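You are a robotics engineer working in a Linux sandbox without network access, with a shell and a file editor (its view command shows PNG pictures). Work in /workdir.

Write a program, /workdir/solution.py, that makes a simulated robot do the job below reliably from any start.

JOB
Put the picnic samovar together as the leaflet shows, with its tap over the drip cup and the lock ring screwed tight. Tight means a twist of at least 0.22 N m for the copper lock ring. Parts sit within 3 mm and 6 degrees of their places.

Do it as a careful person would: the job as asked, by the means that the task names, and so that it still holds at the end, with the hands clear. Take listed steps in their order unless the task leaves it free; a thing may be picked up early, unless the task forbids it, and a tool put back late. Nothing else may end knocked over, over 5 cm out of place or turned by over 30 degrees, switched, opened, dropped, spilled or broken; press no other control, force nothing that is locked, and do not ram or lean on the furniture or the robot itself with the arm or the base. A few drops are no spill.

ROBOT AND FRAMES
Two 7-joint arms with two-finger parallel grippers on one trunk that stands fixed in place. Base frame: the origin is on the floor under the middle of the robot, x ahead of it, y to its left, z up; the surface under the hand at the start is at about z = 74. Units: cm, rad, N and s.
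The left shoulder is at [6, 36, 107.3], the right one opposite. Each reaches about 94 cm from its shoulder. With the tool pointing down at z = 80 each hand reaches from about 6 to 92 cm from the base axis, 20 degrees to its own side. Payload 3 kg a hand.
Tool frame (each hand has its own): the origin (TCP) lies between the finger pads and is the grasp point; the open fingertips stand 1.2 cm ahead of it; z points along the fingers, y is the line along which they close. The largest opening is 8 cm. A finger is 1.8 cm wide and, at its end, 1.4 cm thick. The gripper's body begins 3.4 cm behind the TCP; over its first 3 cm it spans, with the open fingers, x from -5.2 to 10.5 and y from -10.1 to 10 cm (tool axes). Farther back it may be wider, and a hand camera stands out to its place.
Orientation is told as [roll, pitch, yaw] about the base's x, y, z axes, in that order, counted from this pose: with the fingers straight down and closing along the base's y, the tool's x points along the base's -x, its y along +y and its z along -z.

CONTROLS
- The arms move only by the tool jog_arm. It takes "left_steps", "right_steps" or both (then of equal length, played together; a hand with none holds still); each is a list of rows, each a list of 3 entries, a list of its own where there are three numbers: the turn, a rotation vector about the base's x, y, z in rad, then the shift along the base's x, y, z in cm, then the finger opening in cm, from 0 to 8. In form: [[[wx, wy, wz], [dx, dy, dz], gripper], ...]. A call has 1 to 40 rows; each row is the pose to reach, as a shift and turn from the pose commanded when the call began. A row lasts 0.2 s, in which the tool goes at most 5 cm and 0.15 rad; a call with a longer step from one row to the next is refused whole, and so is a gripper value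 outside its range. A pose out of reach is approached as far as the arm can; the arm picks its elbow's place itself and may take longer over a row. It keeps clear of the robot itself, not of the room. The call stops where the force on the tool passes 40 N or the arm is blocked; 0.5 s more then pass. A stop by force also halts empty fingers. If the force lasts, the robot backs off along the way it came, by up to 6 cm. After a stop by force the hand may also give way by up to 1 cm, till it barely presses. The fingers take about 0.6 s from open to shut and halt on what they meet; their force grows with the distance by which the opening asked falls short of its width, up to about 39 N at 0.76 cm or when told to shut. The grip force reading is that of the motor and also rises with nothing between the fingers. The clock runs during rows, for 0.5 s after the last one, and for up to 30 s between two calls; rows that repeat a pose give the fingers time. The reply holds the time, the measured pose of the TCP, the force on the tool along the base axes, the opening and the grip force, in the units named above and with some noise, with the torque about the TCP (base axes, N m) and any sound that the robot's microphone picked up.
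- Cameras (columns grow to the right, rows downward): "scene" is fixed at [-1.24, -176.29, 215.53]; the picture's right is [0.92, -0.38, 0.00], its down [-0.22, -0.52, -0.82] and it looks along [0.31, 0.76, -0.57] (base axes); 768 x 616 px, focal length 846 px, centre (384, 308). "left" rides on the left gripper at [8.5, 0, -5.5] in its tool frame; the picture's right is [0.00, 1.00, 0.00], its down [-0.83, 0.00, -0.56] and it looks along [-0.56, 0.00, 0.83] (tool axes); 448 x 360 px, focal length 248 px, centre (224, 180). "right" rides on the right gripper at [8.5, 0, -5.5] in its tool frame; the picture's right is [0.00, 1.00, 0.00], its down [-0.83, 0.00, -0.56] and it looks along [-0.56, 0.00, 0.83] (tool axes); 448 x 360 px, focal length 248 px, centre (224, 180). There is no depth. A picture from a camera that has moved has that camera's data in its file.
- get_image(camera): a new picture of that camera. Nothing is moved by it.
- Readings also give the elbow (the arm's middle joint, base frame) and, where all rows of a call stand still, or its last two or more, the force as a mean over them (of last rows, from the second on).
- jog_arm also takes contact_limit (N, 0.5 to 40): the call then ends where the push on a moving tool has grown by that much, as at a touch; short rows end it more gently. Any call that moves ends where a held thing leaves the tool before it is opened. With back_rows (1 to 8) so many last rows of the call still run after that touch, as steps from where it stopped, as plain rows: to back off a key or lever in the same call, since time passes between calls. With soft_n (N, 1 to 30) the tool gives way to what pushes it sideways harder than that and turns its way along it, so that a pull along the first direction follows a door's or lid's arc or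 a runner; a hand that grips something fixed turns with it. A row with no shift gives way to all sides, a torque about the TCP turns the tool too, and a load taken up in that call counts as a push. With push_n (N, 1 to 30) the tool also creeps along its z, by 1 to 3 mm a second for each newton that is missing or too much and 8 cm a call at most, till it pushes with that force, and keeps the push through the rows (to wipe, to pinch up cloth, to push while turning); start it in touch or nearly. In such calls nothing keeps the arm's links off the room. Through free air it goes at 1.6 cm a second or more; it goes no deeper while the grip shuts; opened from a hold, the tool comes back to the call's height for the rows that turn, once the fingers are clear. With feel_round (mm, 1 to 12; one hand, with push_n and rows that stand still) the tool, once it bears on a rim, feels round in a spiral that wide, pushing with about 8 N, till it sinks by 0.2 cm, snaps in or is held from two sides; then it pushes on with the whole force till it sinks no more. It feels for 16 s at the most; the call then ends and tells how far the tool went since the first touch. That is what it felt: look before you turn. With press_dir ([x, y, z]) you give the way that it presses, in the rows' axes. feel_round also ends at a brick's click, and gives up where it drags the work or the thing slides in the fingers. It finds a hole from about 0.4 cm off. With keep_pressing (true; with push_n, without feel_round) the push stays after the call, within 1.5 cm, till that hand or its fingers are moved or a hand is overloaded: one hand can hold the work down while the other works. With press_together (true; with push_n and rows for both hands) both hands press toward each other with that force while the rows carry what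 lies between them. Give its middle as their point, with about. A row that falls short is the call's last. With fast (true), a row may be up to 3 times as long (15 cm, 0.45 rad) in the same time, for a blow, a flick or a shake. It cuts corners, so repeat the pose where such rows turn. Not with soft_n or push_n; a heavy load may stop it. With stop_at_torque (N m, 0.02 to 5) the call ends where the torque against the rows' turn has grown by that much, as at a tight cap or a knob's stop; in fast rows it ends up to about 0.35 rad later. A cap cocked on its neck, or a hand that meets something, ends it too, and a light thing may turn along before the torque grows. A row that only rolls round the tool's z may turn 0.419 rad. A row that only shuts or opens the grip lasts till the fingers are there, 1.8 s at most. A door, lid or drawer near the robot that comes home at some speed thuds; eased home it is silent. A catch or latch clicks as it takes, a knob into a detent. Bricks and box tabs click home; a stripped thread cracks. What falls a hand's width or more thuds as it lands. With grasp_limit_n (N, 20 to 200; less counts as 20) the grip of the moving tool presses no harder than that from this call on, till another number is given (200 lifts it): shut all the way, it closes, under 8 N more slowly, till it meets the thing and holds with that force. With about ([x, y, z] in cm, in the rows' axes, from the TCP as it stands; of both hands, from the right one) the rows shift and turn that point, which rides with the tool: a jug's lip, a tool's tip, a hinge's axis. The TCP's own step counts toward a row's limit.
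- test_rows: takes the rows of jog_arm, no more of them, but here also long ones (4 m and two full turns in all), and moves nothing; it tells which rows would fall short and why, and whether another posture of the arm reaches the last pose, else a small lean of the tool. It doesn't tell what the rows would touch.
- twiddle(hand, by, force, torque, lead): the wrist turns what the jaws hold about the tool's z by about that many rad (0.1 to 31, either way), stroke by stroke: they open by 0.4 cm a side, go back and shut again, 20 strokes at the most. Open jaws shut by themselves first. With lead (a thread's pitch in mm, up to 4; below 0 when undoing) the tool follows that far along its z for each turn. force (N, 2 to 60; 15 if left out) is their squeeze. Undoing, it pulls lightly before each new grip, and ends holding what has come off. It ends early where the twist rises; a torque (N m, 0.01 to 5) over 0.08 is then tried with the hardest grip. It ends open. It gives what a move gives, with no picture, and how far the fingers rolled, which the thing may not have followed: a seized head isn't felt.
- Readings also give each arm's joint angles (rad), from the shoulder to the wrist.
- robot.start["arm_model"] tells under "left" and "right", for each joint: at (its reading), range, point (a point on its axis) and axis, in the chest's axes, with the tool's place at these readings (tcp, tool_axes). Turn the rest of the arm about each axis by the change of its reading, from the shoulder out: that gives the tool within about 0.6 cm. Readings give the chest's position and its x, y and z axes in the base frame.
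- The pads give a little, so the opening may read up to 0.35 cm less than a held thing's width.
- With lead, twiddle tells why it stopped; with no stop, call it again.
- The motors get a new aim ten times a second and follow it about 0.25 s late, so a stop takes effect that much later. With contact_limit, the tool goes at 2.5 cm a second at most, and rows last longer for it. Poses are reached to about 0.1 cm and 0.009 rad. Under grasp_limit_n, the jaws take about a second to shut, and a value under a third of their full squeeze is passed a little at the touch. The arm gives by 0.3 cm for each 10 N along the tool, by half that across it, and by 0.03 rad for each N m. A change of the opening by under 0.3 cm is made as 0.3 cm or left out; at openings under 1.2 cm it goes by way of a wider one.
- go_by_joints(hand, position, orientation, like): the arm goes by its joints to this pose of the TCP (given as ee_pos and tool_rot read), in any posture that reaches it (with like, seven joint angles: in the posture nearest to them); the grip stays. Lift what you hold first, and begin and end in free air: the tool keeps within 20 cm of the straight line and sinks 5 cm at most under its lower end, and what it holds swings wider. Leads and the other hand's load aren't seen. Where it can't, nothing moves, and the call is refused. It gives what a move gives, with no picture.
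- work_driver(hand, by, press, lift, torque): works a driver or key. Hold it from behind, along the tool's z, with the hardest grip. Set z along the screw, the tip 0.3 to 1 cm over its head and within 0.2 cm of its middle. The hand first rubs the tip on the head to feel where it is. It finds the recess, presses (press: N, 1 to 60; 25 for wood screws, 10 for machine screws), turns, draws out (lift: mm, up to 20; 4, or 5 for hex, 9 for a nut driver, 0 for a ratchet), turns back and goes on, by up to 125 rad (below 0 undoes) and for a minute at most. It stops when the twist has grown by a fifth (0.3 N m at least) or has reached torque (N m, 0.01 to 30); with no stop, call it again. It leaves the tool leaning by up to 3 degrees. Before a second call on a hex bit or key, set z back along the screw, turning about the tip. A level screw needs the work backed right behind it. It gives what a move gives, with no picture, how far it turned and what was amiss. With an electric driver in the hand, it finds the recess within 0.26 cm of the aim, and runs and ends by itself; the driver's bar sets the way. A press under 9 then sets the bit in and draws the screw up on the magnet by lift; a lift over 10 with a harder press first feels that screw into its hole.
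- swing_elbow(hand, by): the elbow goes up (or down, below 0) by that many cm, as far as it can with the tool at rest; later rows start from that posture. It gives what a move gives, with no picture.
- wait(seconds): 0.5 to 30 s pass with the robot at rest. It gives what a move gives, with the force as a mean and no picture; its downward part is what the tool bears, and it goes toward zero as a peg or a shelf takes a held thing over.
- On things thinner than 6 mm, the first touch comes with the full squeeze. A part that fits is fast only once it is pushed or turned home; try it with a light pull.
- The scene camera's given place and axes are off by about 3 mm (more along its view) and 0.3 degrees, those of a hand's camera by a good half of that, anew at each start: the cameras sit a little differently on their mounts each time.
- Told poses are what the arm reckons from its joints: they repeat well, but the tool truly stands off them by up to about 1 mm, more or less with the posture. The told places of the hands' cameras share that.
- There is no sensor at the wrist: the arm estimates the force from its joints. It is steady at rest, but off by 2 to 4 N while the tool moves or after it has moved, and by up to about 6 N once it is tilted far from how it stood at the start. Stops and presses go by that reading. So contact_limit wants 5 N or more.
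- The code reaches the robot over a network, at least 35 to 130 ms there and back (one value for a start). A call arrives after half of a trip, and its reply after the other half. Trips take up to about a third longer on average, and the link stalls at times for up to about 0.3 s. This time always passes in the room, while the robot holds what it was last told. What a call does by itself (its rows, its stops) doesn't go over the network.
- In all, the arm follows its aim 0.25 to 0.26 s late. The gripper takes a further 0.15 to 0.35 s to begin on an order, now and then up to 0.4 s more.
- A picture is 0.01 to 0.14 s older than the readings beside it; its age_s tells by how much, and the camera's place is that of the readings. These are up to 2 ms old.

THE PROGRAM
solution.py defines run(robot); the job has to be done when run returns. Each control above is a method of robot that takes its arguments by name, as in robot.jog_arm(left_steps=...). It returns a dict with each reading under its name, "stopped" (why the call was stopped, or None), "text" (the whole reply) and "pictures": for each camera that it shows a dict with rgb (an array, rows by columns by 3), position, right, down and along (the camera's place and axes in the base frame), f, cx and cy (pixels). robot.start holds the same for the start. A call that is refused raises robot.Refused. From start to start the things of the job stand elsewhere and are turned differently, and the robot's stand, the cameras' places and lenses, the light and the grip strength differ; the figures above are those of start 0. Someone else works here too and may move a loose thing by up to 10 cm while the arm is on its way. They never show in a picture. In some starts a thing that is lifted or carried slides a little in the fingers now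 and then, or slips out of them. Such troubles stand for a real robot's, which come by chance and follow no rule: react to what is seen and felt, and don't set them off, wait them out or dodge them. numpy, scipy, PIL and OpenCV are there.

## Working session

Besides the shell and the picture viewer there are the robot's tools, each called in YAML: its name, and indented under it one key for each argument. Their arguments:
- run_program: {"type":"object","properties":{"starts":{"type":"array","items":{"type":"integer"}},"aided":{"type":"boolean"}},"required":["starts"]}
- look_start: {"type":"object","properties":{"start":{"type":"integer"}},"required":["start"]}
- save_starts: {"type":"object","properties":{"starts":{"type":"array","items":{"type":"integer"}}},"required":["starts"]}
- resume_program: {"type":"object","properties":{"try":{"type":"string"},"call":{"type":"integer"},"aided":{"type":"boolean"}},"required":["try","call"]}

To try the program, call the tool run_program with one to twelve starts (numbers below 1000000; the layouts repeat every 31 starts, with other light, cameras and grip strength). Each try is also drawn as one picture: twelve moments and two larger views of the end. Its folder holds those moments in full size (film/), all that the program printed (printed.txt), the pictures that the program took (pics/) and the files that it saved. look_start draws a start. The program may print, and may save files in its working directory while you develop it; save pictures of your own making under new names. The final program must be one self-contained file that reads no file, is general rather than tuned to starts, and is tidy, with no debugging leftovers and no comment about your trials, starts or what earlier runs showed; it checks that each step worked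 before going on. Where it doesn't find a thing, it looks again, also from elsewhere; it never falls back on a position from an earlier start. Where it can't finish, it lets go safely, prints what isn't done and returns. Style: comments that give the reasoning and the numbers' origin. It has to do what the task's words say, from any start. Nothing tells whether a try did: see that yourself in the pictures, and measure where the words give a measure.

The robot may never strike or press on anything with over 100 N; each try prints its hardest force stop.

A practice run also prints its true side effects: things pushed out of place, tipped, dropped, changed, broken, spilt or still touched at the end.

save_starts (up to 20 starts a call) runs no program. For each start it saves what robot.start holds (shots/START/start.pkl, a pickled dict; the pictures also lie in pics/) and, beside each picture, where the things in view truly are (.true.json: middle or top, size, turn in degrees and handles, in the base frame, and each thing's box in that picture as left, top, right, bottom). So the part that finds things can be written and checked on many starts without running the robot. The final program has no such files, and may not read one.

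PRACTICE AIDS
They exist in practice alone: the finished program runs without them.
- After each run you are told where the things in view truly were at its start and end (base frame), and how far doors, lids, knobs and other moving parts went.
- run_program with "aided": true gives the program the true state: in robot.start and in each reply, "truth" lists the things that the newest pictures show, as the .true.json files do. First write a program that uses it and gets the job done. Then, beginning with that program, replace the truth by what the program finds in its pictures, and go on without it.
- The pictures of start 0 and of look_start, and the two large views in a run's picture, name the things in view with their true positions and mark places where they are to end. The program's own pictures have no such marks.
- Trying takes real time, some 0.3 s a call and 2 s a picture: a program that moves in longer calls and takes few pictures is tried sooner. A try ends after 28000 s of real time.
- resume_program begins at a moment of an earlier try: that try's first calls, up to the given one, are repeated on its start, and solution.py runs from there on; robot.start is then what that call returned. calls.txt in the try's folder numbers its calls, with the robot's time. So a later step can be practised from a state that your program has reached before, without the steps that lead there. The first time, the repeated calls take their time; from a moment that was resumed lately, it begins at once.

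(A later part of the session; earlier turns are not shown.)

```bash
cd /workdir && cat src/b_geom.py src/c_parts.py
```

```text
# ---------------------------------------------------------------- frames

UP = np.array([0.0, 0.0, 1.0])
TOOL_DOWN = np.diag([-1.0, 1.0, -1.0])  # tool axes at roll = pitch = yaw = 0


def frame(at=(0, 0, 0), axes=np.eye(3)):
    """A pose as a 4 x 4 matrix."""
    pose = np.eye(4)
    pose[:3, :3], pose[:3, 3] = axes, at
    return pose


def turn(vector):
    return Rotation.from_rotvec(vector).as_matrix()


def turn_vector(axes):
    return Rotation.from_matrix(axes).as_rotvec()


def upright(x, y, z, heading=0.0):
    return frame((x, y, z), turn(UP * heading))


def tool_at(at, yaw=0.0, pitch=0.0, roll=0.0):
    """A pose of the tool; a pitch below zero points the fingers ahead, away from the camera."""
    return frame(at, Rotation.from_euler("xyz", [roll, pitch, yaw]).as_matrix() @ TOOL_DOWN)


def shifted(pose, by):
    """The pose moved along the base axes."""
    return frame(pose[:3, 3] + by, pose[:3, :3])


def at_height(pose, z):
    return shifted(pose, UP * (z - pose[2, 3]))


def carry(pose, points):
    return np.asarray(points, float) @ pose[:3, :3].T + pose[:3, 3]


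def inverse(pose):
    return frame(-pose[:3, 3] @ pose[:3, :3], pose[:3, :3].T)


def heading_of(pose):
    return np.arctan2(pose[1, 0] - pose[0, 1], pose[0, 0] + pose[1, 1])


def tilt_of(pose):
    return np.arccos(np.clip(pose[2, 2], -1, 1))


def lean_of(tool):
    return np.pi - tilt_of(tool)


def wrap(angle):
    return (angle + np.pi) % (2 * np.pi) - np.pi


def thinned(count, most):
    return np.linspace(0, count - 1, min(count, most)).astype(int)


def unit(vectors):
    return vectors / np.maximum(np.linalg.norm(vectors, axis=-1, keepdims=True), 1e-9)


# ---------------------------------------------------------------- solids

class Solid:
    """A flat outline, spun round z (as radius, height) or, with span, pulled along z.

    It tells the distance to its surface, for clearances and for what hides what, and the
    edges that it shows to a camera.
    """
    CELL = 0.025    # cm a cell of the distance table, a tenth of the thinnest wall
    BORDER = 1.0    # cm of table round the outline
    SPACING = 0.25  # cm between edge points, some four pixels in a close view
    CREASE = 0.5    # rad: a flatter corner shows as an edge only in profile

    def __init__(self, outline, span=None, pose=np.eye(4), colour=None):
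        corners = np.array(outline, float)
        ahead = np.roll(corners, -1, 0)
        if (corners[:, 0] * ahead[:, 1] - corners[:, 1] * ahead[:, 0]).sum() < 0:
            corners = corners[::-1]
        self.corners, self.span, self.pose, self.colour = corners, span, pose, colour
        self.sides = np.roll(corners, -1, 0) - corners
        self.normals = unit(self.sides[:, ::-1] * [1, -1])
        self.sharp = (self.normals * np.roll(self.normals, 1, 0)).sum(1) < np.cos(self.CREASE)
        low, high = corners.min(0), corners.max(0)
        if span is None:
            self.box = np.array([[-high[0], -high[0], low[1]], [high[0], high[0], high[1]]])
        else:
            self.box = np.array([[*low, span[0]], [*high, span[1]]])
        self.origin = low - self.BORDER
        self.table = None

    def _make_table(self):
        size = np.ceil((self.corners.max(0) + self.BORDER - self.origin) / self.CELL).astype(int)
        outlines = [self.corners]
        if self.span is None:  # with its mirror image, so that the axis is no surface
            outlines.append(self.corners * [-1, 1])
        inside = np.zeros(size[::-1], np.uint8)
        for outline in outlines:
            cv2.fillPoly(inside, [np.int32((outline - self.origin) / self.CELL * 16)], 1, shift=4)
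        self.table = self.CELL * (cv2.distanceTransform(1 - inside, cv2.DIST_L2, 5)
                                  - cv2.distanceTransform(inside, cv2.DIST_L2, 5)).T

    def _distance(self, local):
        if self.table is None:
            self._make_table()
        x, y, z = local[..., 0], local[..., 1], local[..., 2]
        a, b = (np.hypot(x, y), z) if self.span is None else (x, y)
        a, b = (a - self.origin[0]) / self.CELL + 0.5, (b - self.origin[1]) / self.CELL + 0.5
        i, j = np.clip(a, 0, self.table.shape[0] - 1), np.clip(b, 0, self.table.shape[1] - 1)
        gap = self.table[i.astype(int), j.astype(int)] + 0.7 * self.CELL * np.hypot(a - i, b - j)
        if self.span is not None:
            gap = np.maximum(gap, np.maximum(self.span[0] - z, z - self.span[1]))
        return gap

    def distance(self, points):
        """Signed distance of points in the part's frame, below zero inside."""
        return self._distance(carry(inverse(self.pose), points))

    def hides(self, points, eye):
        """Which of the points lie behind this solid, seen from the eye."""
        back = inverse(self.pose)
        start, eye = carry(back, points), carry(back, eye)
        way = unit(eye - start) + 1e-9
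        limits = (self.box[:, None] - start) / way
        # The first 0.1 cm are skipped, as an edge point lies on its own solid.
        enter = np.maximum(limits.min(0).max(1), 0.1)
        leave = np.minimum(limits.max(0).min(1), np.linalg.norm(eye - start, axis=1))
        hidden = np.zeros(len(start), bool)
        hit = np.flatnonzero(leave > enter)
        if len(hit):
            length = (leave - enter)[hit]
            steps = enter[hit, None] + length[:, None] * np.linspace(0, 1, int(length.max() / 0.15) + 3)
            along = start[hit, None] + steps[..., None] * way[hit, None]
            hidden[hit] = self._distance(along).min(1) < -0.05
        return hidden

    def _line(self, a, b, profile):
        count = max(1, int(round(np.linalg.norm(b - a) / self.SPACING)))
        points = a + (np.arange(count)[:, None] + 0.5) / count * (b - a)
        return points, np.tile(unit(b - a), (count, 1)), np.full(count, profile)

    def _spun_edges(self, eye):
        reach, bearing = max(np.hypot(*eye[:2]), 1e-6), np.arctan2(eye[1], eye[0])
        for k, (r, z) in enumerate(self.corners):
            if r > 0:
                count = max(12, int(2 * np.pi * r / self.SPACING))
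                angle = np.arange(count) * 2 * np.pi / count
                out = reach * np.cos(angle - bearing) - r
                one, two = (n[0] * out + n[1] * (eye[2] - z) > 0 for n in self.normals[[k - 1, k]])
                keep = (one != two) | (one & self.sharp[k])
                c, s = np.cos(angle[keep]), np.sin(angle[keep])
                yield np.c_[r * c, r * s, z + 0 * c], np.c_[-s, c, 0 * c], (one != two)[keep]
            # A cone's flank shows its profile where the line of sight grazes it.
            (nr, nz), (r2, z2) = self.normals[k], self.corners[k] + self.sides[k]
            if nr > 0.05 and abs(graze := (r - nz * (eye[2] - z) / nr) / reach) < 1:
                for angle in bearing + np.arccos(graze) * np.array([-1, 1]):
                    c, s = np.cos(angle), np.sin(angle)
                    yield self._line(np.array([r * c, r * s, z]), np.array([r2 * c, r2 * s, z2]), True)

    def _pulled_edges(self, eye):
        front = ((eye[:2] - self.corners) * self.normals).sum(1) > 0
        ends = (self.span[0], eye[2] < self.span[0]), (self.span[1], eye[2] > self.span[1])
        for k, corner in enumerate(self.corners):
            for z, seen in ends:
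                if seen or front[k]:
                    yield self._line(np.r_[corner, z], np.r_[corner + self.sides[k], z], seen != front[k])
            if front[k] != front[k - 1] or (front[k] and self.sharp[k]):
                yield self._line(np.r_[corner, self.span[0]], np.r_[corner, self.span[1]], front[k] != front[k - 1])

    def edges(self, eye):
        """Points, directions and in-profile flags of the edges that face the eye."""
        eye = carry(inverse(self.pose), eye)
        pieces = list(self._spun_edges(eye) if self.span is None else self._pulled_edges(eye))
        if not pieces:
            return np.zeros((0, 3)), np.zeros((0, 3)), np.zeros(0, bool)
        points, ways, profile = (np.concatenate(column) for column in zip(*pieces))
        return carry(self.pose, points), ways @ self.pose[:3, :3].T, profile

    @functools.cache
    def skin(self, spacing):
        """Points spread over the surface, with their outward normals."""
        points, normals = [], []
        for corner, side, normal in zip(self.corners, self.sides, self.normals):
            count = int(np.linalg.norm(side) / spacing) + 1
            for a, b in corner + np.arange(count)[:, None] / count * side:
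                if self.span is None:
                    angle = np.linspace(0, 2 * np.pi, int(2 * np.pi * a / spacing) + 1, endpoint=False)
                    c, s = np.cos(angle), np.sin(angle)
                    points.append(np.c_[a * c, a * s, b + 0 * c])
                    normals.append(np.c_[normal[0] * c, normal[0] * s, normal[1] + 0 * c])
                else:
                    z = np.linspace(*self.span, int((self.span[1] - self.span[0]) / spacing) + 2)
                    points.append(np.c_[a + 0 * z, b + 0 * z, z])
                    normals.append(np.tile([*normal, 0], (len(z), 1)))
        if self.span is not None:
            grid = np.array(list(itertools.product(
                *(np.arange(low + spacing / 2, high, spacing) for low, high in self.box.T[:2])))).reshape(-1, 2)
            for z, side in zip(self.span, (-1, 1)):
                face = np.c_[grid, np.full(len(grid), z)]
                points.append(face[self._distance(face) <= 1e-6])
                normals.append(np.tile(UP * side, (len(points[-1]), 1)))
        return carry(self.pose, np.concatenate(points)), np.concatenate(normals) @ self.pose[:3, :3].T


def spun(outline, colour, x=0.0):
    return Solid(outline, pose=frame((x, 0, 0)), colour=colour)


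def block(x, y, z, colour=None):
    return Solid([(x[0], y[0]), (x[1], y[0]), (x[1], y[1]), (x[0], y[1])], z, colour=colour)


def slab(outline, x, colour=None):
    """An outline in (y, z), pulled along x."""
    return Solid(outline, x, frame(axes=np.roll(np.eye(3), 1, 0)), colour)


def tube(path, radius, colour):
    """Round rods from point to point."""
    rods = []
    for a, b in zip(np.array(path[:-1], float), np.array(path[1:], float)):
        length = np.linalg.norm(b - a)
        axes = Rotation.align_vectors([b - a], [UP])[0].as_matrix()
        rods.append(Solid([(0, 0), (radius, 0), (radius, length), (0, length)], pose=frame(a, axes), colour=colour))
    return rods


def mirrored(half):
    """An outline from its half with y >= 0."""
    return half + [(x, -y) for x, y in half[::-1] if y > 0]


class Shape:
    """A rigid thing made of solids."""
    SIDE_STEP = (0.35, 0.2)  # rad; the outline hardly changes within half of that

    def __init__(self, *solids):
        self.solids = solids
        ends = np.concatenate([carry(s.pose, list(itertools.product(*s.box.T))) for s in solids])
        self.middle = (ends.min(0) + ends.max(0)) / 2
        self.radius, self.top = np.linalg.norm(ends - self.middle, axis=1).max(), ends[:, 2].max()
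        self.round = all(s.span is None and np.allclose(s.pose, np.eye(4)) for s in solids)

    @staticmethod
    def joined(things):
        """One shape of several (shape, pose)."""
        solids = [(copy.copy(solid), pose) for shape, pose in things for solid in shape.solids]
        for solid, pose in solids:
            solid.pose = pose @ solid.pose
        return Shape(*(solid for solid, _ in solids))

    def distance(self, points):
        return np.min([solid.distance(points) for solid in self.solids], 0)

    def hides(self, points, eye):
        way = unit(points - eye)
        grazing = np.linalg.norm(np.cross(way, self.middle - eye), axis=1) < self.radius
        hidden = np.zeros(len(points), bool)
        for solid in self.solids * bool(grazing.any()):
            rest = grazing & ~hidden
            hidden[rest] = solid.hides(points[rest], eye)
        return hidden

    def edges(self, eye):
        points, ways, profile = (np.concatenate(c) for c in zip(*(s.edges(eye) for s in self.solids)))
        seen = ~self.hides(points, eye)
        return points[seen], ways[seen], profile[seen]

    def side_of(self, eyes):
        """From which side each eye sees the shape, in steps of SIDE_STEP round it and up."""
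        x, y, z = (eyes - self.middle).T
        return np.rint(np.c_[np.arctan2(y, x), np.arctan2(z, np.hypot(x, y))] / self.SIDE_STEP).astype(int)

    @functools.cache
    def outline_from(self, side):
        """A few of the edge points seen from that side, at the 35 cm of a view over the table."""
        bearing, rise = np.multiply(side, self.SIDE_STEP)
        way = np.array([np.cos(bearing) * np.cos(rise), np.sin(bearing) * np.cos(rise), np.sin(rise)])
        points, ways, _ = self.edges(self.middle + 35 * way)
        every = int(self.radius / 2.5) + 1
        return points[::every], ways[::every]

    @functools.cache
    def sketch_from(self, side):
        """The same as one array, with an equal count of points from every side."""
        outline = np.array(self.outline_from(side))
        return outline[:, np.linspace(0, outline.shape[1] - 1, 64).astype(int)]

    @functools.cache
    def skin(self, spacing=0.5):
        """Points spread over the surface, their normals and their materials."""
        skins = [solid.skin(spacing) for solid in self.solids]
        colours = [s.colour for s, (points, _) in zip(self.solids, skins) for _ in points]
        return (*(np.concatenate(column) for column in zip(*skins)), np.array(colours))


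# ---------------------------------------------------------------- the parts
# Sizes were measured in close pictures. Each part's origin is on its axis, at its underside;
# x points away from the tap, and y to the side of the pot's spout.

BRASS, COPPER, IRON, CHINA, WOOD, ENAMEL = range(6)

SHAPES = {
    "foot": Shape(
        Solid(mirrored([(6.06, 3.88), (5.76, 4.85), (5.24, 5.7), (4.42, 6.19), (3.44, 6.48), (-4.0, 6.46),
                        (-12.49, 4.48), (-13.41, 4.03), (-14.19, 3.13), (-14.47, 2.03)]), (0, 0.35), colour=BRASS),
        spun([(2.27, 0.35), (2.49, 0.35), (2.49, 0.75), (2.27, 0.75)], BRASS, x=-11.0),
        block((-4.05, -2.45), (-3.95, 3.95), (0.35, 2.3), BRASS),
        block((2.45, 4.05), (-3.95, 3.95), (0.35, 2.3), BRASS),
        block((-4.1, 4.1), (-4.0, 4.0), (2.3, 2.73), BRASS),
        spun([(0, 2.73), (3.39, 2.73), (3.39, 2.97), (2.34, 3.62), (3.1, 4.6), (3.2, 6.0), (2.74, 6.0), (2.76, 4.6),
              (0, 4.6)], BRASS)),
    "cup": Shape(
        spun([(0, 0), (1.95, 0), (2.03, 0.74), (2.77, 1.26), (2.85, 2.6), (2.58, 2.6), (2.51, 1.31), (1.79, 0.59),
              (0, 0.59)], BRASS)),
    "drawer": Shape(
        Solid(mirrored([(0, 2.12), (1.73, 2.12), (1.73, 1.9), (0.25, 1.9)]), (0, 6.55),
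              frame(axes=np.roll(np.eye(3), 2, 0)), IRON),
        *(block((-1.9, 1.9), y, (0.25, 1.73), IRON) for y in ((0, 0.22), (6.33, 6.55))),
        block((-2.67, 2.67), (-0.26, 0), (0, 1.95), BRASS), block((-0.58, 0.58), (-2.78, -0.26), (0.14, 1.9), WOOD)),
    "grate": Shape(
        spun([(0, 0), (2.6, 0), (2.6, 0.5), (0.56, 0.5), (0.56, 2.65), (0.42, 2.8), (0, 2.8)], IRON)),
    "tank": Shape(
        spun([(0, 0), (2.58, 0), (2.62, 0.7), (4.73, 2.56), (5.31, 3.56), (5.43, 7.05), (5.61, 9.63), (5.05, 11.2),
              (4.61, 11.2), (4.61, 4.0), (1.9, 3.0), (1.9, 15.8), (1.55, 15.8), (1.55, 3.0), (0, 3.0)], BRASS),
        spun([(0, 2.2), (0.98, 2.2), (0.98, 4.6), (0.65, 4.6), (0.58, 2.6), (0, 2.6)], BRASS, x=-8.51),
        *tube([(-5.0, 0, 3.39), (-7.6, 0, 3.39)], 0.5, BRASS),
        *tube([(-9.4, 0, 3.39), (-10.5, 0, 3.39), (-11.0, 0, 2.9), (-11.0, 0, 1.55)], 0.36, BRASS),
        *(rod for y in (-1, 1) for rod in tube([(-2.37, 7.8 * y, 9.62), (2.37, 7.8 * y, 9.62)], 0.63, WOOD)),
        *(rod for y in (-1, 1) for x in (-2.0, 2.0)
          for rod in tube([(x, 5.2 * y, 7.9), (x, 6.9 * y, 8.1), (x, 7.7 * y, 9.3)], 0.25, BRASS))),
    "key": Shape(
        spun([(0, 0), (0.5, 0), (0.5, 2.0), (0.74, 2.07), (0.41, 2.61), (0, 2.61)], BRASS),
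        slab([(0.5, 2.55), (1.28, 3.61), (1.1, 4.57), (0, 5.18), (-1.1, 4.57), (-1.28, 3.61), (-0.5, 2.55)],
             (-0.24, 0.24), BRASS)),
    "lid": Shape(
        spun([(1.95, 0), (4.5, 0), (4.5, 0.5), (5.2, 0.5), (5.2, 0.77), (2.5, 1.48), (2.5, 2.6), (1.95, 2.6)], BRASS)),
    "ring": Shape(
        spun([(1.94, 0), (2.77, 0), (2.77, 1.2), (1.94, 1.2)], COPPER)),
    "crown": Shape(
        spun([(2.0, 0), (2.33, 0), (2.29, 1.74), (2.88, 2.21), (2.9, 3.1), (2.43, 3.1), (2.2, 2.2), (1.73, 2.2),
              (1.75, 1.37), (2.0, 1.37)], BRASS)),
    "pot": Shape(
        spun([(0, 0), (2.08, 0), (2.13, 1.02), (3.37, 1.93), (3.69, 3.01), (3.47, 3.99), (2.22, 5.1), (2.2, 5.87),
              (1.82, 5.87), (1.82, 2.0), (0, 2.0)], CHINA),
        *tube([(0, 3.5, 2.63), (0, 4.95, 3.1), (0, 5.5, 4.7), (0, 6.25, 5.55)], 0.41, CHINA),
        *tube([(0, -3.1, 4.43), (0, -4.8, 4.82), (0, -5.68, 4.17), (0, -5.35, 2.75), (0, -3.5, 2.1)], 0.34, CHINA)),
    "cover": Shape(
        spun([(0, 0), (1.66, 0), (1.7, 0.6), (2.2, 0.6), (2.25, 0.89), (0.55, 1.5), (0, 1.5)], CHINA),
        spun([(0, 1.5), (0.5, 1.5), (0.67, 1.75), (0.68, 2.68), (0.4, 3.0), (0, 3.0)], BRASS)),
}
FOOT_BODY = Shape(*SHAPES["foot"].solids[2:])  # without the plate, on which a fallen part may lie
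STAND = Shape(spun([(0.6, 0), (1.2, 0), (1.2, 1.2), (0.6, 1.2)], WOOD))  # holds the key upright on its tray
KEY_IN_STAND = Shape(*SHAPES["key"].solids, *STAND.solids)
TRAY_HALF = np.array([15.5, 13.5])
TRAY = Shape(
    block((-15.2, 15.2), (-13.2, 13.2), (0, 0.6), ENAMEL),
    *(block(sorted((14.9 * x, 15.5 * x)), (-13.5, 13.5), (0, 1.4), ENAMEL) for x in (-1, 1)),
    *(block((-15.5, 15.5), sorted((12.9 * y, 13.5 * y)), (0, 1.4), ENAMEL) for y in (-1, 1)))

# on, seat: the part that it goes on, and where in that part's frame. entry: from where, counted from
# the seat, it slides in. hold: the grasp point. opening, width: of the fingers, round it and on it.
# closing: the tool's yaws against the part that suit its faces. alike: the turns that change nothing.
# cants: tips of the closing line. The key's bow has seven sides and rolls between level pads; tipped
# by the slope of a side, one pad lies on that side and the other on the corner opposite.
Part = collections.namedtuple("Part", "on seat entry hold opening width closing alike cants", defaults=[(0,)])
ANY, HALF, ONE = np.arange(24) * np.pi / 12, np.array([0, np.pi]), np.zeros(1)
# The foot's weight lies toward the cup's end, and would tip it round pads that close across it.
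LENGTHWISE = ANY[np.abs(np.sin(ANY)) > 0.8]
PARTS = {  # in the leaflet's order
    "foot": Part(None, None, UP * 0.3, (0, 0, 5.8), 8.0, 6.36, LENGTHWISE, ONE),
    "cup": Part("foot", (-10.98, 0, 0.4), UP * 0.35, (0, 0, 2.3), 7.6, 5.6, ANY, ANY),
    "drawer": Part("foot", (0, -4.05, 0.4), np.array([0, -7.2, 0]), (0, -1.75, 1.4), 3.5, 1.2, ONE + np.pi / 2, ONE),
    "grate": Part("foot", (0, 0, 4.6), UP * 1.4, (0, 0, 2.85), 2.3, 1.12, ANY, ANY),
    "tank": Part("foot", (0, 0, 5.2), UP * 0.8, (0, 0, 14.3), 6.5, 3.8, ANY, ONE),
    "key": Part("tank", (-8.51, 0, 2.6), UP * 2.0, (0, 0, 3.75), 4.5, 2.46, HALF, HALF, (-0.18, 0.18)),
    "lid": Part("tank", (0, 0, 10.7), UP * 5.1, (0, 0, 2.85), 7.5, 4.93, ANY, ANY),
    "ring": Part("tank", (0, 0, 13.9), UP * 1.9, (0, 0, 1.35), 7.5, 5.57, ANY, ANY),
    "crown": Part("tank", (0, 0, 14.5), UP * 1.3, (0, 0, 2.6), 7.6, 5.74, ANY, ANY),
    "pot": Part("crown", (0, 0, 2.2), UP * 0.9, (0, 0, 6.4), 6.4, 4.45, ANY, ONE),
    "cover": Part("pot", (0, 0, 5.2), UP * 0.6, (0, 0, 2.9), 3.5, 1.29, ANY, ANY),
}
# Where a part that has fallen over can be pinched. face: the yaw of the closing line against the part, which
# also turns the point; None where any yaw will do.
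Waist = collections.namedtuple("Waist", "point width face cant", defaults=[None, 0])
WAISTS = {
    "cup": [Waist((0, 0, 2.0), 5.62)],
    "drawer": [Waist((-1.6, 0, 1.0), 1.18, np.pi / 2), *(Waist((x, 0, 0.9), 4.24, np.pi / 2) for x in (1.5, 5.3))],
    "grate": [Waist((0, 0, 2.0), 1.12), Waist((0, 0, 0.25), 5.2)],
    "tank": [Waist((0, 0, 14.5), 3.8)],
    "key": [*(Waist((0, 0, 3.9), 2.46, 0, cant) for cant in PARTS["key"].cants), Waist((0, 0, 3.9), 0.48, np.pi / 2)],
    "lid": [Waist((0, 0, 2.1), 4.95), *(Waist((0, y, 0.6), 3.25) for y in (3.57, -3.57))],
    "ring": [Waist((0, 0, 0.6), 5.55)],
    "crown": [Waist((0, 0, 2.6), 5.76)],
    "pot": [Waist((0, 0, 5.9), 4.43), Waist((0, 0, 3.1), 7.36)],
    "cover": [Waist((0, 0, 2.4), 1.32), Waist((0, 0, 0.75), 4.45)],
}
LOOKALIKES = ("cup", "ring", "crown")  # all round, 5.6 to 5.8 cm wide and of a warm colour
RING_TRAVEL = 0.6  # from where its thread begins till it bears on the lid
RING_PITCH = 0.2   # a turn, right-handed
HANDLE, HANDLE_LENGTH = (0, 7.8, 9.62), 5.66  # the middle of the tank's left handle; its length between the pads

# The hand in the tool's frame, from the task's figures and from the other hand's pictures.
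FINGER = Shape(slab([(0, 1.2), (1.4, 1.2), (1.4, -0.35), (2.6, -2.1), (2.6, -3.4), (1.3, -3.4), (1.6, -2.1),
                     (0.75, -0.6), (0, -0.6)], (-0.9, 0.9)))
PAD_EDGES = np.array([[(0.75, 0.3, 1.04), (0.75, 0.78, 1.04)], [(0.75, 1.025, 0.94), (0.75, 1.025, -0.52)],
                      [(0.65, 0.775, -0.62), (-0.65, 0.775, -0.62)], [(-0.75, 0.25, -0.62), (-0.75, 0.68, -0.62)]])
PALM = Shape(
    block((-2.1, 2.1), (-10.3, 10.3), (-11.0, -3.4)), block((-5.2, -2.1), (-1.4, 1.4), (-8.0, -4.5)),
    block((7.9, 10.6), (-1.3, 1.3), (-8.1, -5.1)), block((2.1, 7.9), (-1.0, 1.0), (-10.0, -7.0)),
    spun([(0, -27.0), (6.0, -27.0), (4.4, -10.5), (0, -10.5)], None))


def fingers(tool, opening):
    """Both fingers, as (shape, pose)."""
    return [(FINGER, tool @ upright(0, 0, 0, half) @ frame((0, opening / 2, 0))) for half in (0, np.pi)]
```

```bash
cd /workdir && cat src/d_sight.py src/e_arm.py
```

```text
# ---------------------------------------------------------------- sight

CHANCE = 0.25  # the support that a wrong outline finds in clutter


class View:
    """A picture of a hand's camera, made ready for matching outlines in it."""
    CONTRAST = 8.0  # grey levels a pixel at which an edge counts half; grain stays under 3

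    def __init__(self, picture, tool, opening, mount=np.zeros(3)):
        axes = Rotation.from_matrix(np.c_[picture["right"], picture["down"], picture["along"]]).as_matrix()
        self.pose = frame(picture["position"] + tool[:3, :3] @ mount, axes)
        self.eye, self.tool, self.f = self.pose[:3, 3], tool, picture["f"]
        self.centre = np.array([picture["cx"], picture["cy"]]) - 0.5  # pixel indices name a pixel's middle
        self.fingers, self.opening = fingers(tool, opening), opening
        self.rgb = cv2.GaussianBlur(np.asarray(picture["rgb"], np.float32), (0, 0), 0.7)
        self.size = np.array(self.rgb.shape[1::-1])
        self.gx, self.gy = (cv2.Sobel(self.rgb, cv2.CV_32F, *order) / 8 for order in ((1, 0), (0, 1)))
        self.fields = {}

    def project(self, points):
        """Pixels of the points, and whether they lie in the picture."""
        local = (points - self.eye) @ self.pose[:3, :3]
        pixels = local[..., :2] / np.maximum(local[..., 2:], 1e-3) * self.f + self.centre
        return pixels, (local[..., 2] > 3) & (pixels > 3).all(-1) & (pixels < self.size - 4).all(-1)

    def across(self, points, ways):
        """For edge points: their normals in the picture, how far they move along these for a cm
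        along each base axis, and how little their edge is foreshortened."""
        local, ways = (points - self.eye) @ self.pose[:3, :3], ways @ self.pose[:3, :3]
        ray = local[:, :2] / local[:, 2:]
        along = ways[:, :2] - ray * ways[:, 2:]
        normals = unit(along)[:, ::-1] * [1, -1]
        slopes = self.f * np.c_[normals, -(normals * ray).sum(1)] / local[:, 2:]
        return normals, slopes @ self.pose[:3, :3].T, np.minimum(np.linalg.norm(along, axis=1), 1)

    def sample(self, image, pixels):
        index = np.clip(np.rint(pixels), 0, self.size - 1).astype(int)
        return image[index[..., 1], index[..., 0]]

    def field(self, blur):
        """The picture's edges as complex numbers of twice their normal's angle, spread by blur pixels.

        An outline that lies on its edges scores 1 in it, and clutter cancels out."""
        if 0 not in self.fields:
            gx, gy = self.gx, self.gy
            twice = (gx * gx - gy * gy).sum(2) + 2j * (gx * gy).sum(2)
            strength, angle = np.abs(twice), np.angle(twice) / 2
            u, v = np.meshgrid(*(np.arange(n, dtype=np.float32) for n in self.size))
            beside = [cv2.remap(strength, u + side * np.cos(angle), v + side * np.sin(angle), cv2.INTER_LINEAR)
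                      for side in (-1, 1)]
            self.fields[0] = (strength >= np.maximum(*beside)) * twice / (strength + self.CONTRAST ** 2)
        if blur not in self.fields:
            wide = 2.5 * blur * gaussian_filter(self.fields[0], blur)  # 2.5 = sqrt(2 pi) restores a line's height
            self.fields[blur] = wide / np.maximum(np.abs(wide), 1)
        return self.fields[blur]

    def nearest_edges(self, pixels, normals, reach):
        """How many pixels along each normal the likeliest edge lies, and how clear it is (0 to 1)."""
        steps = np.arange(-reach - 0.5, reach + 0.75, 0.5)
        line = np.float32(pixels[:, None] + steps[:, None] * normals[:, None])
        gx, gy = (cv2.remap(g, line[..., 0], line[..., 1], cv2.INTER_CUBIC) for g in (self.gx, self.gy))
        nx, ny = normals[:, None, :1], normals[:, None, 1:]
        over, along = np.linalg.norm(gx * nx + gy * ny, axis=2), np.linalg.norm(gy * nx - gx * ny, axis=2)
        middle = over[:, 1:-1]
        peak = (middle >= over[:, :-2]) & (middle > over[:, 2:]) & (middle > 2 * along[:, 1:-1])
        merit = peak * np.sqrt(middle) * np.exp(-(steps[1:-1] / reach) ** 2)
        best = merit.argmax(1) + 1
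        before, top, after = (over[np.arange(len(best)), best + k] for k in (-1, 0, 1))
        offsets = steps[best] + 0.25 * (before - after) / np.minimum(before - 2 * top + after, -1e-6)
        found = merit.max(1) > 0
        return np.where(found, offsets, 0), found * top ** 2 / (top ** 2 + self.CONTRAST ** 2)

    def unhidden(self, points, others):
        """Which points are in the picture and behind neither a finger nor one of the other things."""
        seen = self.project(points)[1]
        for shape, pose in [*self.fingers, *others]:
            if seen.any():
                back = inverse(pose)
                seen[seen] = ~shape.hides(carry(back, points[seen]), carry(back, self.eye))
        return seen

    def colours(self):
        """For each material, how much each pixel looks like it (0 to 1)."""
        # The fingers are grey, so they show the light's and the camera's colour cast.
        spots = [(0.9, side * (self.opening / 2 + 1.1 + 0.7 * max(0, -0.4 - z)), z)
                 for side in (-1, 1) for z in np.linspace(-1.5, 1, 12)]
        grey = np.median(np.log(self.sample(self.rgb, self.project(carry(self.tool, spots))[0]) + 8), 0)
        r, g, b = np.moveaxis(np.log(self.rgb + 8) - grey + grey.mean(), 2, 0)
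        light = np.maximum(np.maximum(r, g), b) - np.percentile(g, 75)

        def rise(value, low, high):
            return np.clip((value - low) / (high - low), 0, 1)

        dark = rise(light, -1.2, -1.6)
        warm, red = rise(r - b, 0.45, 0.75), rise(r - g, 0.38, 0.55)
        return np.stack([
            np.maximum(warm * (1 - 0.6 * red), 0.5 * dark), warm * red,
            dark * rise(np.abs(r - b), 0.6, 0.3), np.maximum(rise(b - g, 0.15, 0.4), 0.3 * dark),
            rise(r - b, 0.3, 0.5) * rise(r - g, 0.1, 0.25), rise(b - r, -0.1, 0.03) * (1 - dark)])


Sighting = collections.namedtuple("Sighting", "pose support share length")
SCATTER = np.random.default_rng(0).normal(size=(2500, 6)) * np.linspace(0, 1.6, 2500)[:, None] ** 0.5


def weight(seen):
    """How many more edge points speak for a sighting than would by chance."""
    return (seen.support - CHANCE) * seen.length


def doubled(normals):
    return (normals[:, 0] - 1j * normals[:, 1]) ** 2


def outline_in(view, shape, pose, others):
    """The edge points that the view should show, their directions, and the share that is in sight."""
    points, ways, _ = shape.edges(carry(inverse(pose), view.eye))
    seen = view.unhidden(carry(pose, points), others)
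    return points[seen], ways[seen], seen.mean()


def fit(views, shape, expected, spread, others=(), about=None):
    """The pose near the expected one in which the shape's edges lie on the pictures' edges.

    spread: how far it may be off (1 sigma) along and round the axes of the frame `about`, which is
    the base's at the shape's middle if left out. support: the part of the outline that met an edge.
    """
    about = frame(carry(expected, shape.middle)) if about is None else about
    spread, back = np.asarray(spread, float), inverse(about) @ expected

    def moved(change):
        return about @ frame(change[:3], turn(change[3:])) @ back

    def outlines(pose):
        found = [(view, *outline_in(view, shape, pose, others)) for view in views]
        return [entry for entry in found if len(entry[1]) >= 10]

    def settle(change, seen, reaches):
        for reach in reaches:
            pose = moved(change)
            normal, right, met, whole = np.diag(spread ** -2), -change / spread ** 2, 0, 0
            for view, points, ways, _ in seen:
                at = carry(pose, points)
                normals, slopes, length = view.across(at, ways @ pose[:3, :3].T)
                offsets, clear = view.nearest_edges(view.project(at)[0], normals, reach)
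                weights = length * clear / (1 + (offsets / (0.3 * reach)) ** 2)
                jacobian = np.c_[slopes @ about[:3, :3],
                                 np.cross(at - carry(about, change[:3]), slopes) @ about[:3, :3]]
                normal, right = normal + (jacobian.T * weights) @ jacobian, right + jacobian.T @ (weights * offsets)
                # Edges are found to about 0.6 pixels, and the shapes are true to about 0.03 cm.
                near = np.abs(offsets) < 0.6 + 0.03 * np.linalg.norm(slopes, axis=1)
                met, whole = met + (length * near * np.minimum(2 * clear, 1)).sum(), whole + length.sum()
            change = change + np.linalg.solve(normal, right)
        return met / whole, change

    seen = outlines(expected)
    if not seen:
        return Sighting(expected, 0.0, 0.0, 0)
    # Rims show two or three edges side by side, so scattered poses are rated first, to start on the right one.
    changes, rating = SCATTER * spread, -0.004 * (SCATTER ** 2).sum(1)
    turns = turn(changes[:, 3:]).transpose(0, 2, 1)
    for view, points, ways, _ in seen:
        some = thinned(len(points), 200)
        normals = view.across(carry(expected, points[some]), ways[some] @ expected[:3, :3].T)[0]
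        pixels = view.project(carry(about, carry(back, points[some]) @ turns + changes[:, None, :3]))[0]
        rating = rating + (view.sample(view.field(2), pixels) * doubled(normals)).real.mean(1) / len(seen)
    _, change = max((settle(changes[k], seen, (3, 2)) for k in np.argsort(-rating)[:4]), key=lambda pair: pair[0])
    seen = outlines(moved(change)) or seen
    support, change = settle(change, seen, (3, 2, 2, 2))
    return Sighting(moved(change), support, max(entry[3] for entry in seen), sum(len(entry[1]) for entry in seen))


def mount_error(view):
    """How far the camera truly sits from its told place (tool axes), by where it shows the dark pads."""
    ends = np.array([(PAD_EDGES + [0, view.opening / 2, 0]) * [1, side, 1] for side in (-1, 1)]).reshape(-1, 2, 3)
    points = carry(view.tool, np.linspace(ends[:, 0], ends[:, 1], 10).reshape(-1, 3))
    ways = np.tile(unit(ends[:, 1] - ends[:, 0]), (10, 1)) @ view.tool[:3, :3].T
    normals, slopes, _ = view.across(points, ways)
    # Five times the error that the task gives is searched, in steps of 1.5 pixels.
    shifts = np.array(list(itertools.product(np.arange(-15, 16) * 0.06, repeat=3)))
    pixels = view.project(points + shifts[:, None])[0]
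    shift = shifts[(view.sample(view.field(1), pixels) * doubled(normals)).real.mean(1).argmax()]
    for reach in (3, 2, 2):
        offsets, clear = view.nearest_edges(view.project(points + shift)[0], normals, reach)
        weights = clear / (1 + (offsets / 0.8) ** 2)
        shift = shift + np.linalg.solve((slopes.T * weights) @ slopes + np.eye(3), slopes.T @ (weights * offsets))
    return -shift @ view.tool[:3, :3]


def tint(view, shape, axes, places, free):
    """How well the colours suit the shape at each of the places; free masks what is known to be other things."""
    points, _, materials = shape.skin()
    some = thinned(len(points), 48)
    pixels, inside = view.project(places[:, None] + points[some] @ axes.T)
    u, v = np.moveaxis(np.clip(np.rint(pixels), 0, view.size - 1).astype(int), -1, 0)
    return np.where(inside & free[v, u], view.colours[materials[some], v, u], 0.2).mean(1)


def painted(view, things):
    """The pixels that the things cover, each solid taken as convex."""
    mask = np.zeros(view.size[::-1], np.uint8)
    for shape, pose in things:
        for solid in shape.solids * (shape is not TRAY):
            pixels, inside = view.project(carry(pose, solid.skin(0.7)[0]))
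            if inside.any():
                cv2.fillConvexPoly(mask, cv2.convexHull(np.int32(np.clip(pixels + 0.5, -2000, 2000))), 1)
    return mask


def free_pixels(view, others):
    """The pixels that neither the fingers nor the other things account for."""
    return cv2.dilate(painted(view, [*view.fingers, *others]), np.ones((5, 5), np.uint8)) == 0


def coloured_pixels(view, shape, pose, free):
    """How many of the pixels that the shape would cover have its colours, less a toll for each."""
    covered = (painted(view, [(shape, pose)]) > 0) & free
    return (view.colours[np.unique(shape.skin()[2])].max(0)[covered] - 0.3).sum()


def rate(view, shape, axes, places, step, free):
    """How much of the shape's outline lies on edges at each of the places, give or take half a step."""
    rating, sides = np.zeros(len(places)), shape.side_of((view.eye - places) @ axes)
    for side in np.unique(sides, axis=0):
        group = (sides == side).all(1)
        points, ways = (column @ axes.T for column in shape.outline_from(tuple(side)))
        normals, slopes, _ = view.across(points + places[group].mean(0), ways)
        blur = int(np.clip(round(0.6 * step * np.linalg.norm(slopes, axis=1).mean()), 1, 6))
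        pixels, inside = view.project(places[group, None] + points)
        match = (view.sample(view.field(blur), pixels) * doubled(normals)).real - 0.1
        rating[group] = (match * (inside & view.sample(free, pixels))).sum(1)
    return rating


def search(view, shape, rests, ground, others):
    """Looks for the shape all over the table; gives the merit (0 to 1) and pose of the likeliest place.

    rests: poses in which it may lie on a plane at z = 0. ground: gives a grid of places on the ground.
    Colour picks out places cheaply, the outline rates them, and a fit settles the best of them.
    """
    step, free = max(0.4, 0.07 * shape.radius), free_pixels(view, others)
    grid = ground(step)
    grid = grid[view.project(grid)[1] & (np.linalg.norm(grid - view.eye, axis=1) < 60)]
    wanted = view.colours[np.unique(shape.skin()[2])].max(0) * free
    near = cv2.dilate(np.uint8(cv2.blur(np.float32(wanted), (3, 3)) > 0.4), np.ones((15, 15), np.uint8))
    tinted = []
    for rest in rests:
        places = grid + rest[:3, 3] - carry(rest, shape.middle) * [1, 1, 0]
        places = places[view.sample(near, view.project(places + rest[:3, :3] @ shape.middle)[0]) > 0]
        tinted.append((rest[:3, :3], places, tint(view, shape, rest[:3, :3], places, free)))
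    least = max([0.25, *np.sort(np.concatenate([colour for _, _, colour in tinted]))[-30000:][:1]])
    rated = []
    for axes, places, colour in tinted:
        places, colour = places[colour >= least], colour[colour >= least]
        rated += zip(rate(view, shape, axes, places, step, free) * np.sqrt(colour), places, itertools.repeat(axes))

    tried = []
    for _, place, axes in sorted(rated, key=lambda entry: -entry[0])[:400]:
        if len(tried) < 6 and not any(apart(shape, frame(place, axes), other) < 3 * step for other in tried):
            tried.append(frame(place, axes))
    if not tried:
        return 0.0, None

    def merit_of(seen):
        colour = tint(view, shape, seen.pose[:3, :3], seen.pose[None, :3, 3], free)[0]
        return seen.support * min(1, 0.55 + colour) * min(1, 0.4 + seen.share)

    best = max((fit([view], shape, pose, resting(shape, pose, step), others) for pose in tried),
               key=lambda seen: (merit_of(seen) - CHANCE) * seen.length)
    best = righted(view, shape, best, others)
    return merit_of(best), best.pose


def righted(view, shape, seen, others, margin=0):
    """The sighting, or one at another heading that is better by a margin of edge points.

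    A round body fits at any heading; only its tap, spout or handles tell the true one. These are
    thin, so their colour is counted too: a cm2 of it like the 15 edge points round it.
    """
    if shape.round:
        return seen
    place, free = seen.pose[:3, 3], free_pixels(view, others)
    turned = [turn(UP * angle) @ seen.pose[:3, :3] for angle in np.arange(0.2, 6.1, 0.05)]
    likeliest = max(turned, key=lambda axes: rate(view, shape, axes, place[None], 0.4, free)[0])
    rivals = [fit([view], shape, frame(place, axes), resting(shape, seen.pose, 0.4), others)
              for axes in (likeliest, turn(UP * np.pi) @ seen.pose[:3, :3])]
    worth = 15 * (np.linalg.norm(place - view.eye) / view.f) ** 2
    return max([seen, *(rival for rival in rivals if rival.support > 0.75 * seen.support)],
               key=lambda one: (weight(one) + worth * coloured_pixels(view, shape, one.pose, free)
                                + margin * (one is seen)))


def stray_places(views, shape, ground, others):
    """Places, the likeliest first, where the views show the shape's colours and no known thing."""
    grid = ground(1.0) + UP * 0.35 * shape.radius
    colour, count = np.zeros((2, len(grid)))
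    for view in views:
        free = free_pixels(view, others)
        stray = view.colours[np.unique(shape.skin()[2])].max(0) * free
        pixels, inside = view.project(grid)
        seen = inside & view.sample(free, pixels) & (np.linalg.norm(grid - view.eye, axis=1) < 70)
        # Blurred over a third of the shape's radius, which is 6 pixels a cm from a lookout.
        colour = colour + seen * np.sqrt(view.sample(gaussian_filter(stray, 2 * shape.radius), pixels))
        count = count + seen
    rating, places = colour / (count + 0.5), []
    for k in np.argsort(-rating)[:(rating > 0.2).sum()]:
        if all(np.linalg.norm(grid[k] - place) > 1.5 * shape.radius for place in places):
            places.append(grid[k])
    return places


def tumbled(views, shape, place, level, others):
    """A few poses in which the shape may lie near the place, turned in whatever way.

    Random poses each climb toward a better match of colour and edges, and the worse ones drop out round by round.
    """
    random, frees = np.random.default_rng(0), [free_pixels(view, others) for view in views]
    skin, _, materials = (column[thinned(len(column), 64)] for column in shape.skin())

    def rate_all(axes, middles, blur):
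        def placed(points):
            return (points - shape.middle) @ axes.transpose(0, 2, 1) + middles[:, None]

        body = placed(skin)
        rating = -0.3 * len(views) * np.maximum(level(middles) - 0.3 - body[..., 2].min(1), 0)  # sunk in the ground
        for view, free in zip(views, frees):
            pixels, inside = view.project(body)
            u, v = np.moveaxis(np.clip(np.rint(pixels), 0, view.size - 1).astype(int), -1, 0)
            rating += np.where(inside & free[v, u], view.colours[materials, v, u], 0.3).mean(1)
            eyes = ((view.eye - middles)[:, None] @ axes)[:, 0] + shape.middle
            sides, which = np.unique(shape.side_of(eyes), axis=0, return_inverse=True)
            points, ways = np.stack([shape.sketch_from(tuple(side)) for side in sides], 1)[:, which.ravel()]
            pixels, inside = view.project(placed(points))
            du, dv = np.moveaxis(unit(view.project(placed(points + 0.1 * ways))[0] - pixels), -1, 0)
            match = (view.sample(view.field(blur), pixels) * (dv + 1j * du) ** 2).real
            rating += 1.5 * np.where(inside & view.sample(free, pixels), match, 0.1).mean(1)
        return rating

    count = 600 if shape.round else 3000  # which puts a start within about 0.2 rad of any pose
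    axes = Rotation.from_quat(random.normal(size=(count, 4))).as_matrix()
    middles = place + 0.2 * shape.radius * random.normal(size=(count, 3))
    for stride, blur, tries, keep in ((0.15, 6, 12, count // 4), (0.07, 4, 24, count // 12), (0.03, 2, 48, count)):
        rating = rate_all(axes, middles, blur)
        for _ in range(tries):
            steps = stride * random.normal(size=(len(axes), 6)) * random.random((len(axes), 1))
            turned, moved = turn(2 * steps[:, 3:]) @ axes, middles + shape.radius * steps[:, :3]
            new = rate_all(turned, moved, blur)
            up = new > rating
            axes[up], middles[up], rating[up] = turned[up], moved[up], new[up]
        best = np.argsort(-rating)[:keep]
        axes, middles = axes[best], middles[best]
    poses = []
    for pose in (frame(middle - turned @ shape.middle, turned) for turned, middle in zip(axes, middles)):
        if len(poses) < 8 and all(apart(shape, pose, other) > 0.3 * shape.radius for other in poses):
            poses.append(pose)
    return poses


def resting(shape, pose, slide):
    """The spread of a thing that may have slid that far (cm) on a level ground."""
    return [slide, slide, 0.1, 1e-4, 1e-4, 1e-4 if shape.round and pose[2, 2] ** 2 > 0.99 else slide / shape.radius]


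def adrift(shape, slide):
    """The spread of a thing that may be off by that much in every way."""
    return [slide] * 3 + [slide / shape.radius] * 3


def apart(shape, one, two):
    """How far apart two poses put the shape: its middle's way plus its rim's."""
    angle = np.linalg.norm(one[:3, 2] - two[:3, 2] if shape.round else turn_vector(one[:3, :3] @ two[:3, :3].T))
    return np.linalg.norm(carry(one, shape.middle) - carry(two, shape.middle)) + angle * shape.radius


def headings(shape, span=2 * np.pi):
    """Upright poses at headings so close that the shape's rim moves by about a step of the search."""
    count = 1 if shape.round else int(span / max(0.4 / shape.radius, 0.09))
    return [upright(0, 0, 0, span * k / count) for k in range(count)]


# ---------------------------------------------------------------- the arms

class Mishap(Exception):
    """A step went wrong in a way that a fresh look and another try may mend."""


class Arm:
    """One arm: its readings, its reach, and its moves along lines."""
    # From the arm's model: the wrist lies 20.7 cm behind the TCP and 8.8 cm beside the tool's axis,
    # and at most 71.9 cm from the shoulder. The last joint's range is -3.65 to 2.08 rad; TWIST keeps inside it.
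    WRIST_BACK, WRIST_ASIDE, STRETCH, TWIST = 20.7, 8.8, 71.9, (-3.3, 1.85)

    def __init__(self, robot, side, traces):
        self.robot, self.side, self.sign = robot, side, 1 if side == "left" else -1
        chest = frame(robot.start["chest position"], np.transpose(robot.start["chest axes"]))
        self.shoulder = carry(chest, robot.start["arm_model"][side]["point"][0])
        self.held, self.grip = None, None  # the part in the fingers, and its pose in the tool's frame
        self.source = None    # the part's pose and the tool's when it was taken, and the opening round it
        self.traces = traces  # where the pose is noted in which a part slips
        self.mounts = []      # measures of the camera's mount
        self.read(robot.start)
        self.opening = min(self.width, 8.0)

    def read(self, reply):
        roll, pitch, yaw = reply[self.side + "_tool_rot"]
        self.pose = tool_at(reply[self.side + "_ee_pos"], yaw, pitch, roll)
        self.width, self.torque = reply[self.side + "_width"], reply[self.side + "_torque"]
        # Steep leans swing the elbow sideways, and it stays there; the shoulder then soon meets a stop.
        self.swivelled = abs(reply[self.side + "_joint angles"][2]) > 0.7
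        return reply

    def look(self):
        """A view through this hand's camera. The first ones with open fingers also tell its true mount."""
        picture = self.robot.get_image(camera=self.side)["pictures"][self.side]
        if len(self.mounts) < 5 and self.width > 7.5 and not self.held:
            self.mounts.append(mount_error(View(picture, self.pose, self.width)))
        return View(picture, self.pose, self.width, np.median(self.mounts or [np.zeros(3)], 0))

    def bearing(self, pose):
        return np.arctan2(*(pose[:3, 3] - self.shoulder)[1::-1])

    def angles(self, pose):
        """Yaw, pitch and roll of a pose, the yaw taken within the last joint's range."""
        roll, pitch, yaw = Rotation.from_matrix(pose[:3, :3] @ TOOL_DOWN).as_euler("xyz")
        near = self.bearing(pose) + self.sign * np.mean(self.TWIST)
        return np.array([near + wrap(yaw - near), pitch, roll])

    def line(self, one, two, spacing=1.0):
        """Poses from one to the other, that many cm apart; 12 cm count for a rad, about the hand's own size."""
        start, swing, way = self.angles(one), self.angles(two) - self.angles(one), (two - one)[:3, 3]
        count = int(max(np.linalg.norm(way[:2]), 12 * np.abs(swing).max()) / spacing) + 2
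        return [tool_at(one[:3, 3] + share * way, *(start + share * swing)) for share in np.linspace(0, 1, count)]

    def rows(self, poses):
        """Rows count from the measured pose, so each call also takes out the last one's error."""
        return {self.side + "_steps": [[turn_vector(pose[:3, :3] @ self.pose[:3, :3].T).tolist(),
                                        (pose[:3, 3] - self.pose[:3, 3]).tolist(), float(self.opening)]
                                       for pose in poses]}

    def can_follow(self, *poses):
        """Whether the joints allow a way through the poses; with a steeply leaning tool, reach alone doesn't tell."""
        way = [pose for one, two in zip((self.pose, *poses), poses) for pose in self.line(one, two, 10)[1:]]
        return "fall short" not in self.robot.test_rows(**self.rows(way))["text"]

    def wrist(self, pose):
        behind = pose[:3, 3] - self.WRIST_BACK * pose[:3, 2]
        home = self.shoulder - behind
        return behind + self.WRIST_ASIDE * unit(home - (home @ pose[:3, 2]) * pose[:3, 2])

    def spare(self, pose):
        """How many cm farther the arm could stretch at this pose."""
        return self.STRETCH - np.linalg.norm(self.wrist(pose) - self.shoulder)

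    def within_reach(self, pose):
        """The pose, drawn level toward the shoulder as far as need be."""
        while (lack := 0.7 - self.spare(pose)) > 0:
            pose = shifted(pose, (lack + 0.05) * unit((self.shoulder - pose[:3, 3]) * [1, 1, 0]))
        return pose

    def forearm(self, pose):
        """Points along the underside of the wrist and forearm, which are about 14 cm thick."""
        wrist = self.wrist(pose)
        along = unit((self.shoulder - wrist) * [1, 1, 0])
        round_it = [7 * (np.sin(a) * np.cross(UP, along) - np.cos(a) * UP) for a in np.linspace(-1.6, 1.6, 11)]
        return np.array([wrist + back * along + out for back in range(-4, 24, 2) for out in round_it])

    def move(self, *poses, opening=None, step=4.0, rest=1, **options):
        """Goes through the poses at step cm a row; tells whether a touch under contact_limit ended it."""
        self.opening = self.opening if opening is None else opening
        poses = [self.pose, *poses]
        legs = [(b[:3, 3] - a[:3, 3], turn_vector(b[:3, :3] @ a[:3, :3].T)) for a, b in zip(poses, poses[1:])]
        # 0.03 rad of turn count as a cm, which keeps the fastest rows within their limit of 0.15 rad.
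        ends = np.cumsum([0] + [max(np.linalg.norm(way), np.linalg.norm(swing) / 0.03, 1e-6) for way, swing in legs])
        path = []
        for done in np.linspace(0, ends[-1], int(ends[-1] / step) + 2)[1:]:
            k = np.searchsorted(ends, done) - 1
            share = (done - ends[k]) / (ends[k + 1] - ends[k])
            path.append(frame(poses[k][:3, 3] + share * legs[k][0], turn(share * legs[k][1]) @ poses[k][:3, :3]))
        path += [poses[-1]] * rest
        for first in range(0, len(path), 40):
            stopped = self.read(self.robot.jog_arm(**self.rows(path[first:first + 40]), **options))["stopped"]
            if self.held and (self.width < 0.15 or "left the tool" in (stopped or "")):
                lost, self.held = self.held, None
                self.traces[lost] = self.pose @ self.grip
                raise Mishap(f"the {lost} slipped out of the fingers")
            if stopped and options:
                return True
            missed = np.linalg.norm(self.pose[:3, 3] - path[first:first + 40][-1][:3, 3])
            if stopped or (missed > 1.0 and "push_n" not in options):
                raise Mishap(f"the {self.side} arm was held up: {stopped or 'out of reach'}")
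        return False

    def feel(self, pose, limit=6.0):
        """Creeps to the pose; tells whether it met something first. 6 N is just above the reading's drift."""
        return self.move(pose, step=0.25 if self.held else 0.5, contact_limit=limit)

    def fingers_to(self, opening):
        self.move(self.pose, opening=opening, rest=2)

    def unswivel(self):
        """Brings the elbow back over the line from the shoulder to the hand, which points down in free air."""
        with contextlib.suppress(self.robot.Refused):
            self.read(self.robot.go_by_joints(hand=self.side, position=self.pose[:3, 3].tolist(),
                                              orientation=[0, 0, 0], like=[0, -0.4, 0, 2.55, 0, 1.0, 0]))

    def things(self):
        """The hand and what it holds, as (shape, pose)."""
        load = [(SHAPES[self.held], self.pose @ self.grip)] if self.held else []
        return [(PALM, self.pose), *fingers(self.pose, self.width), *load]
```

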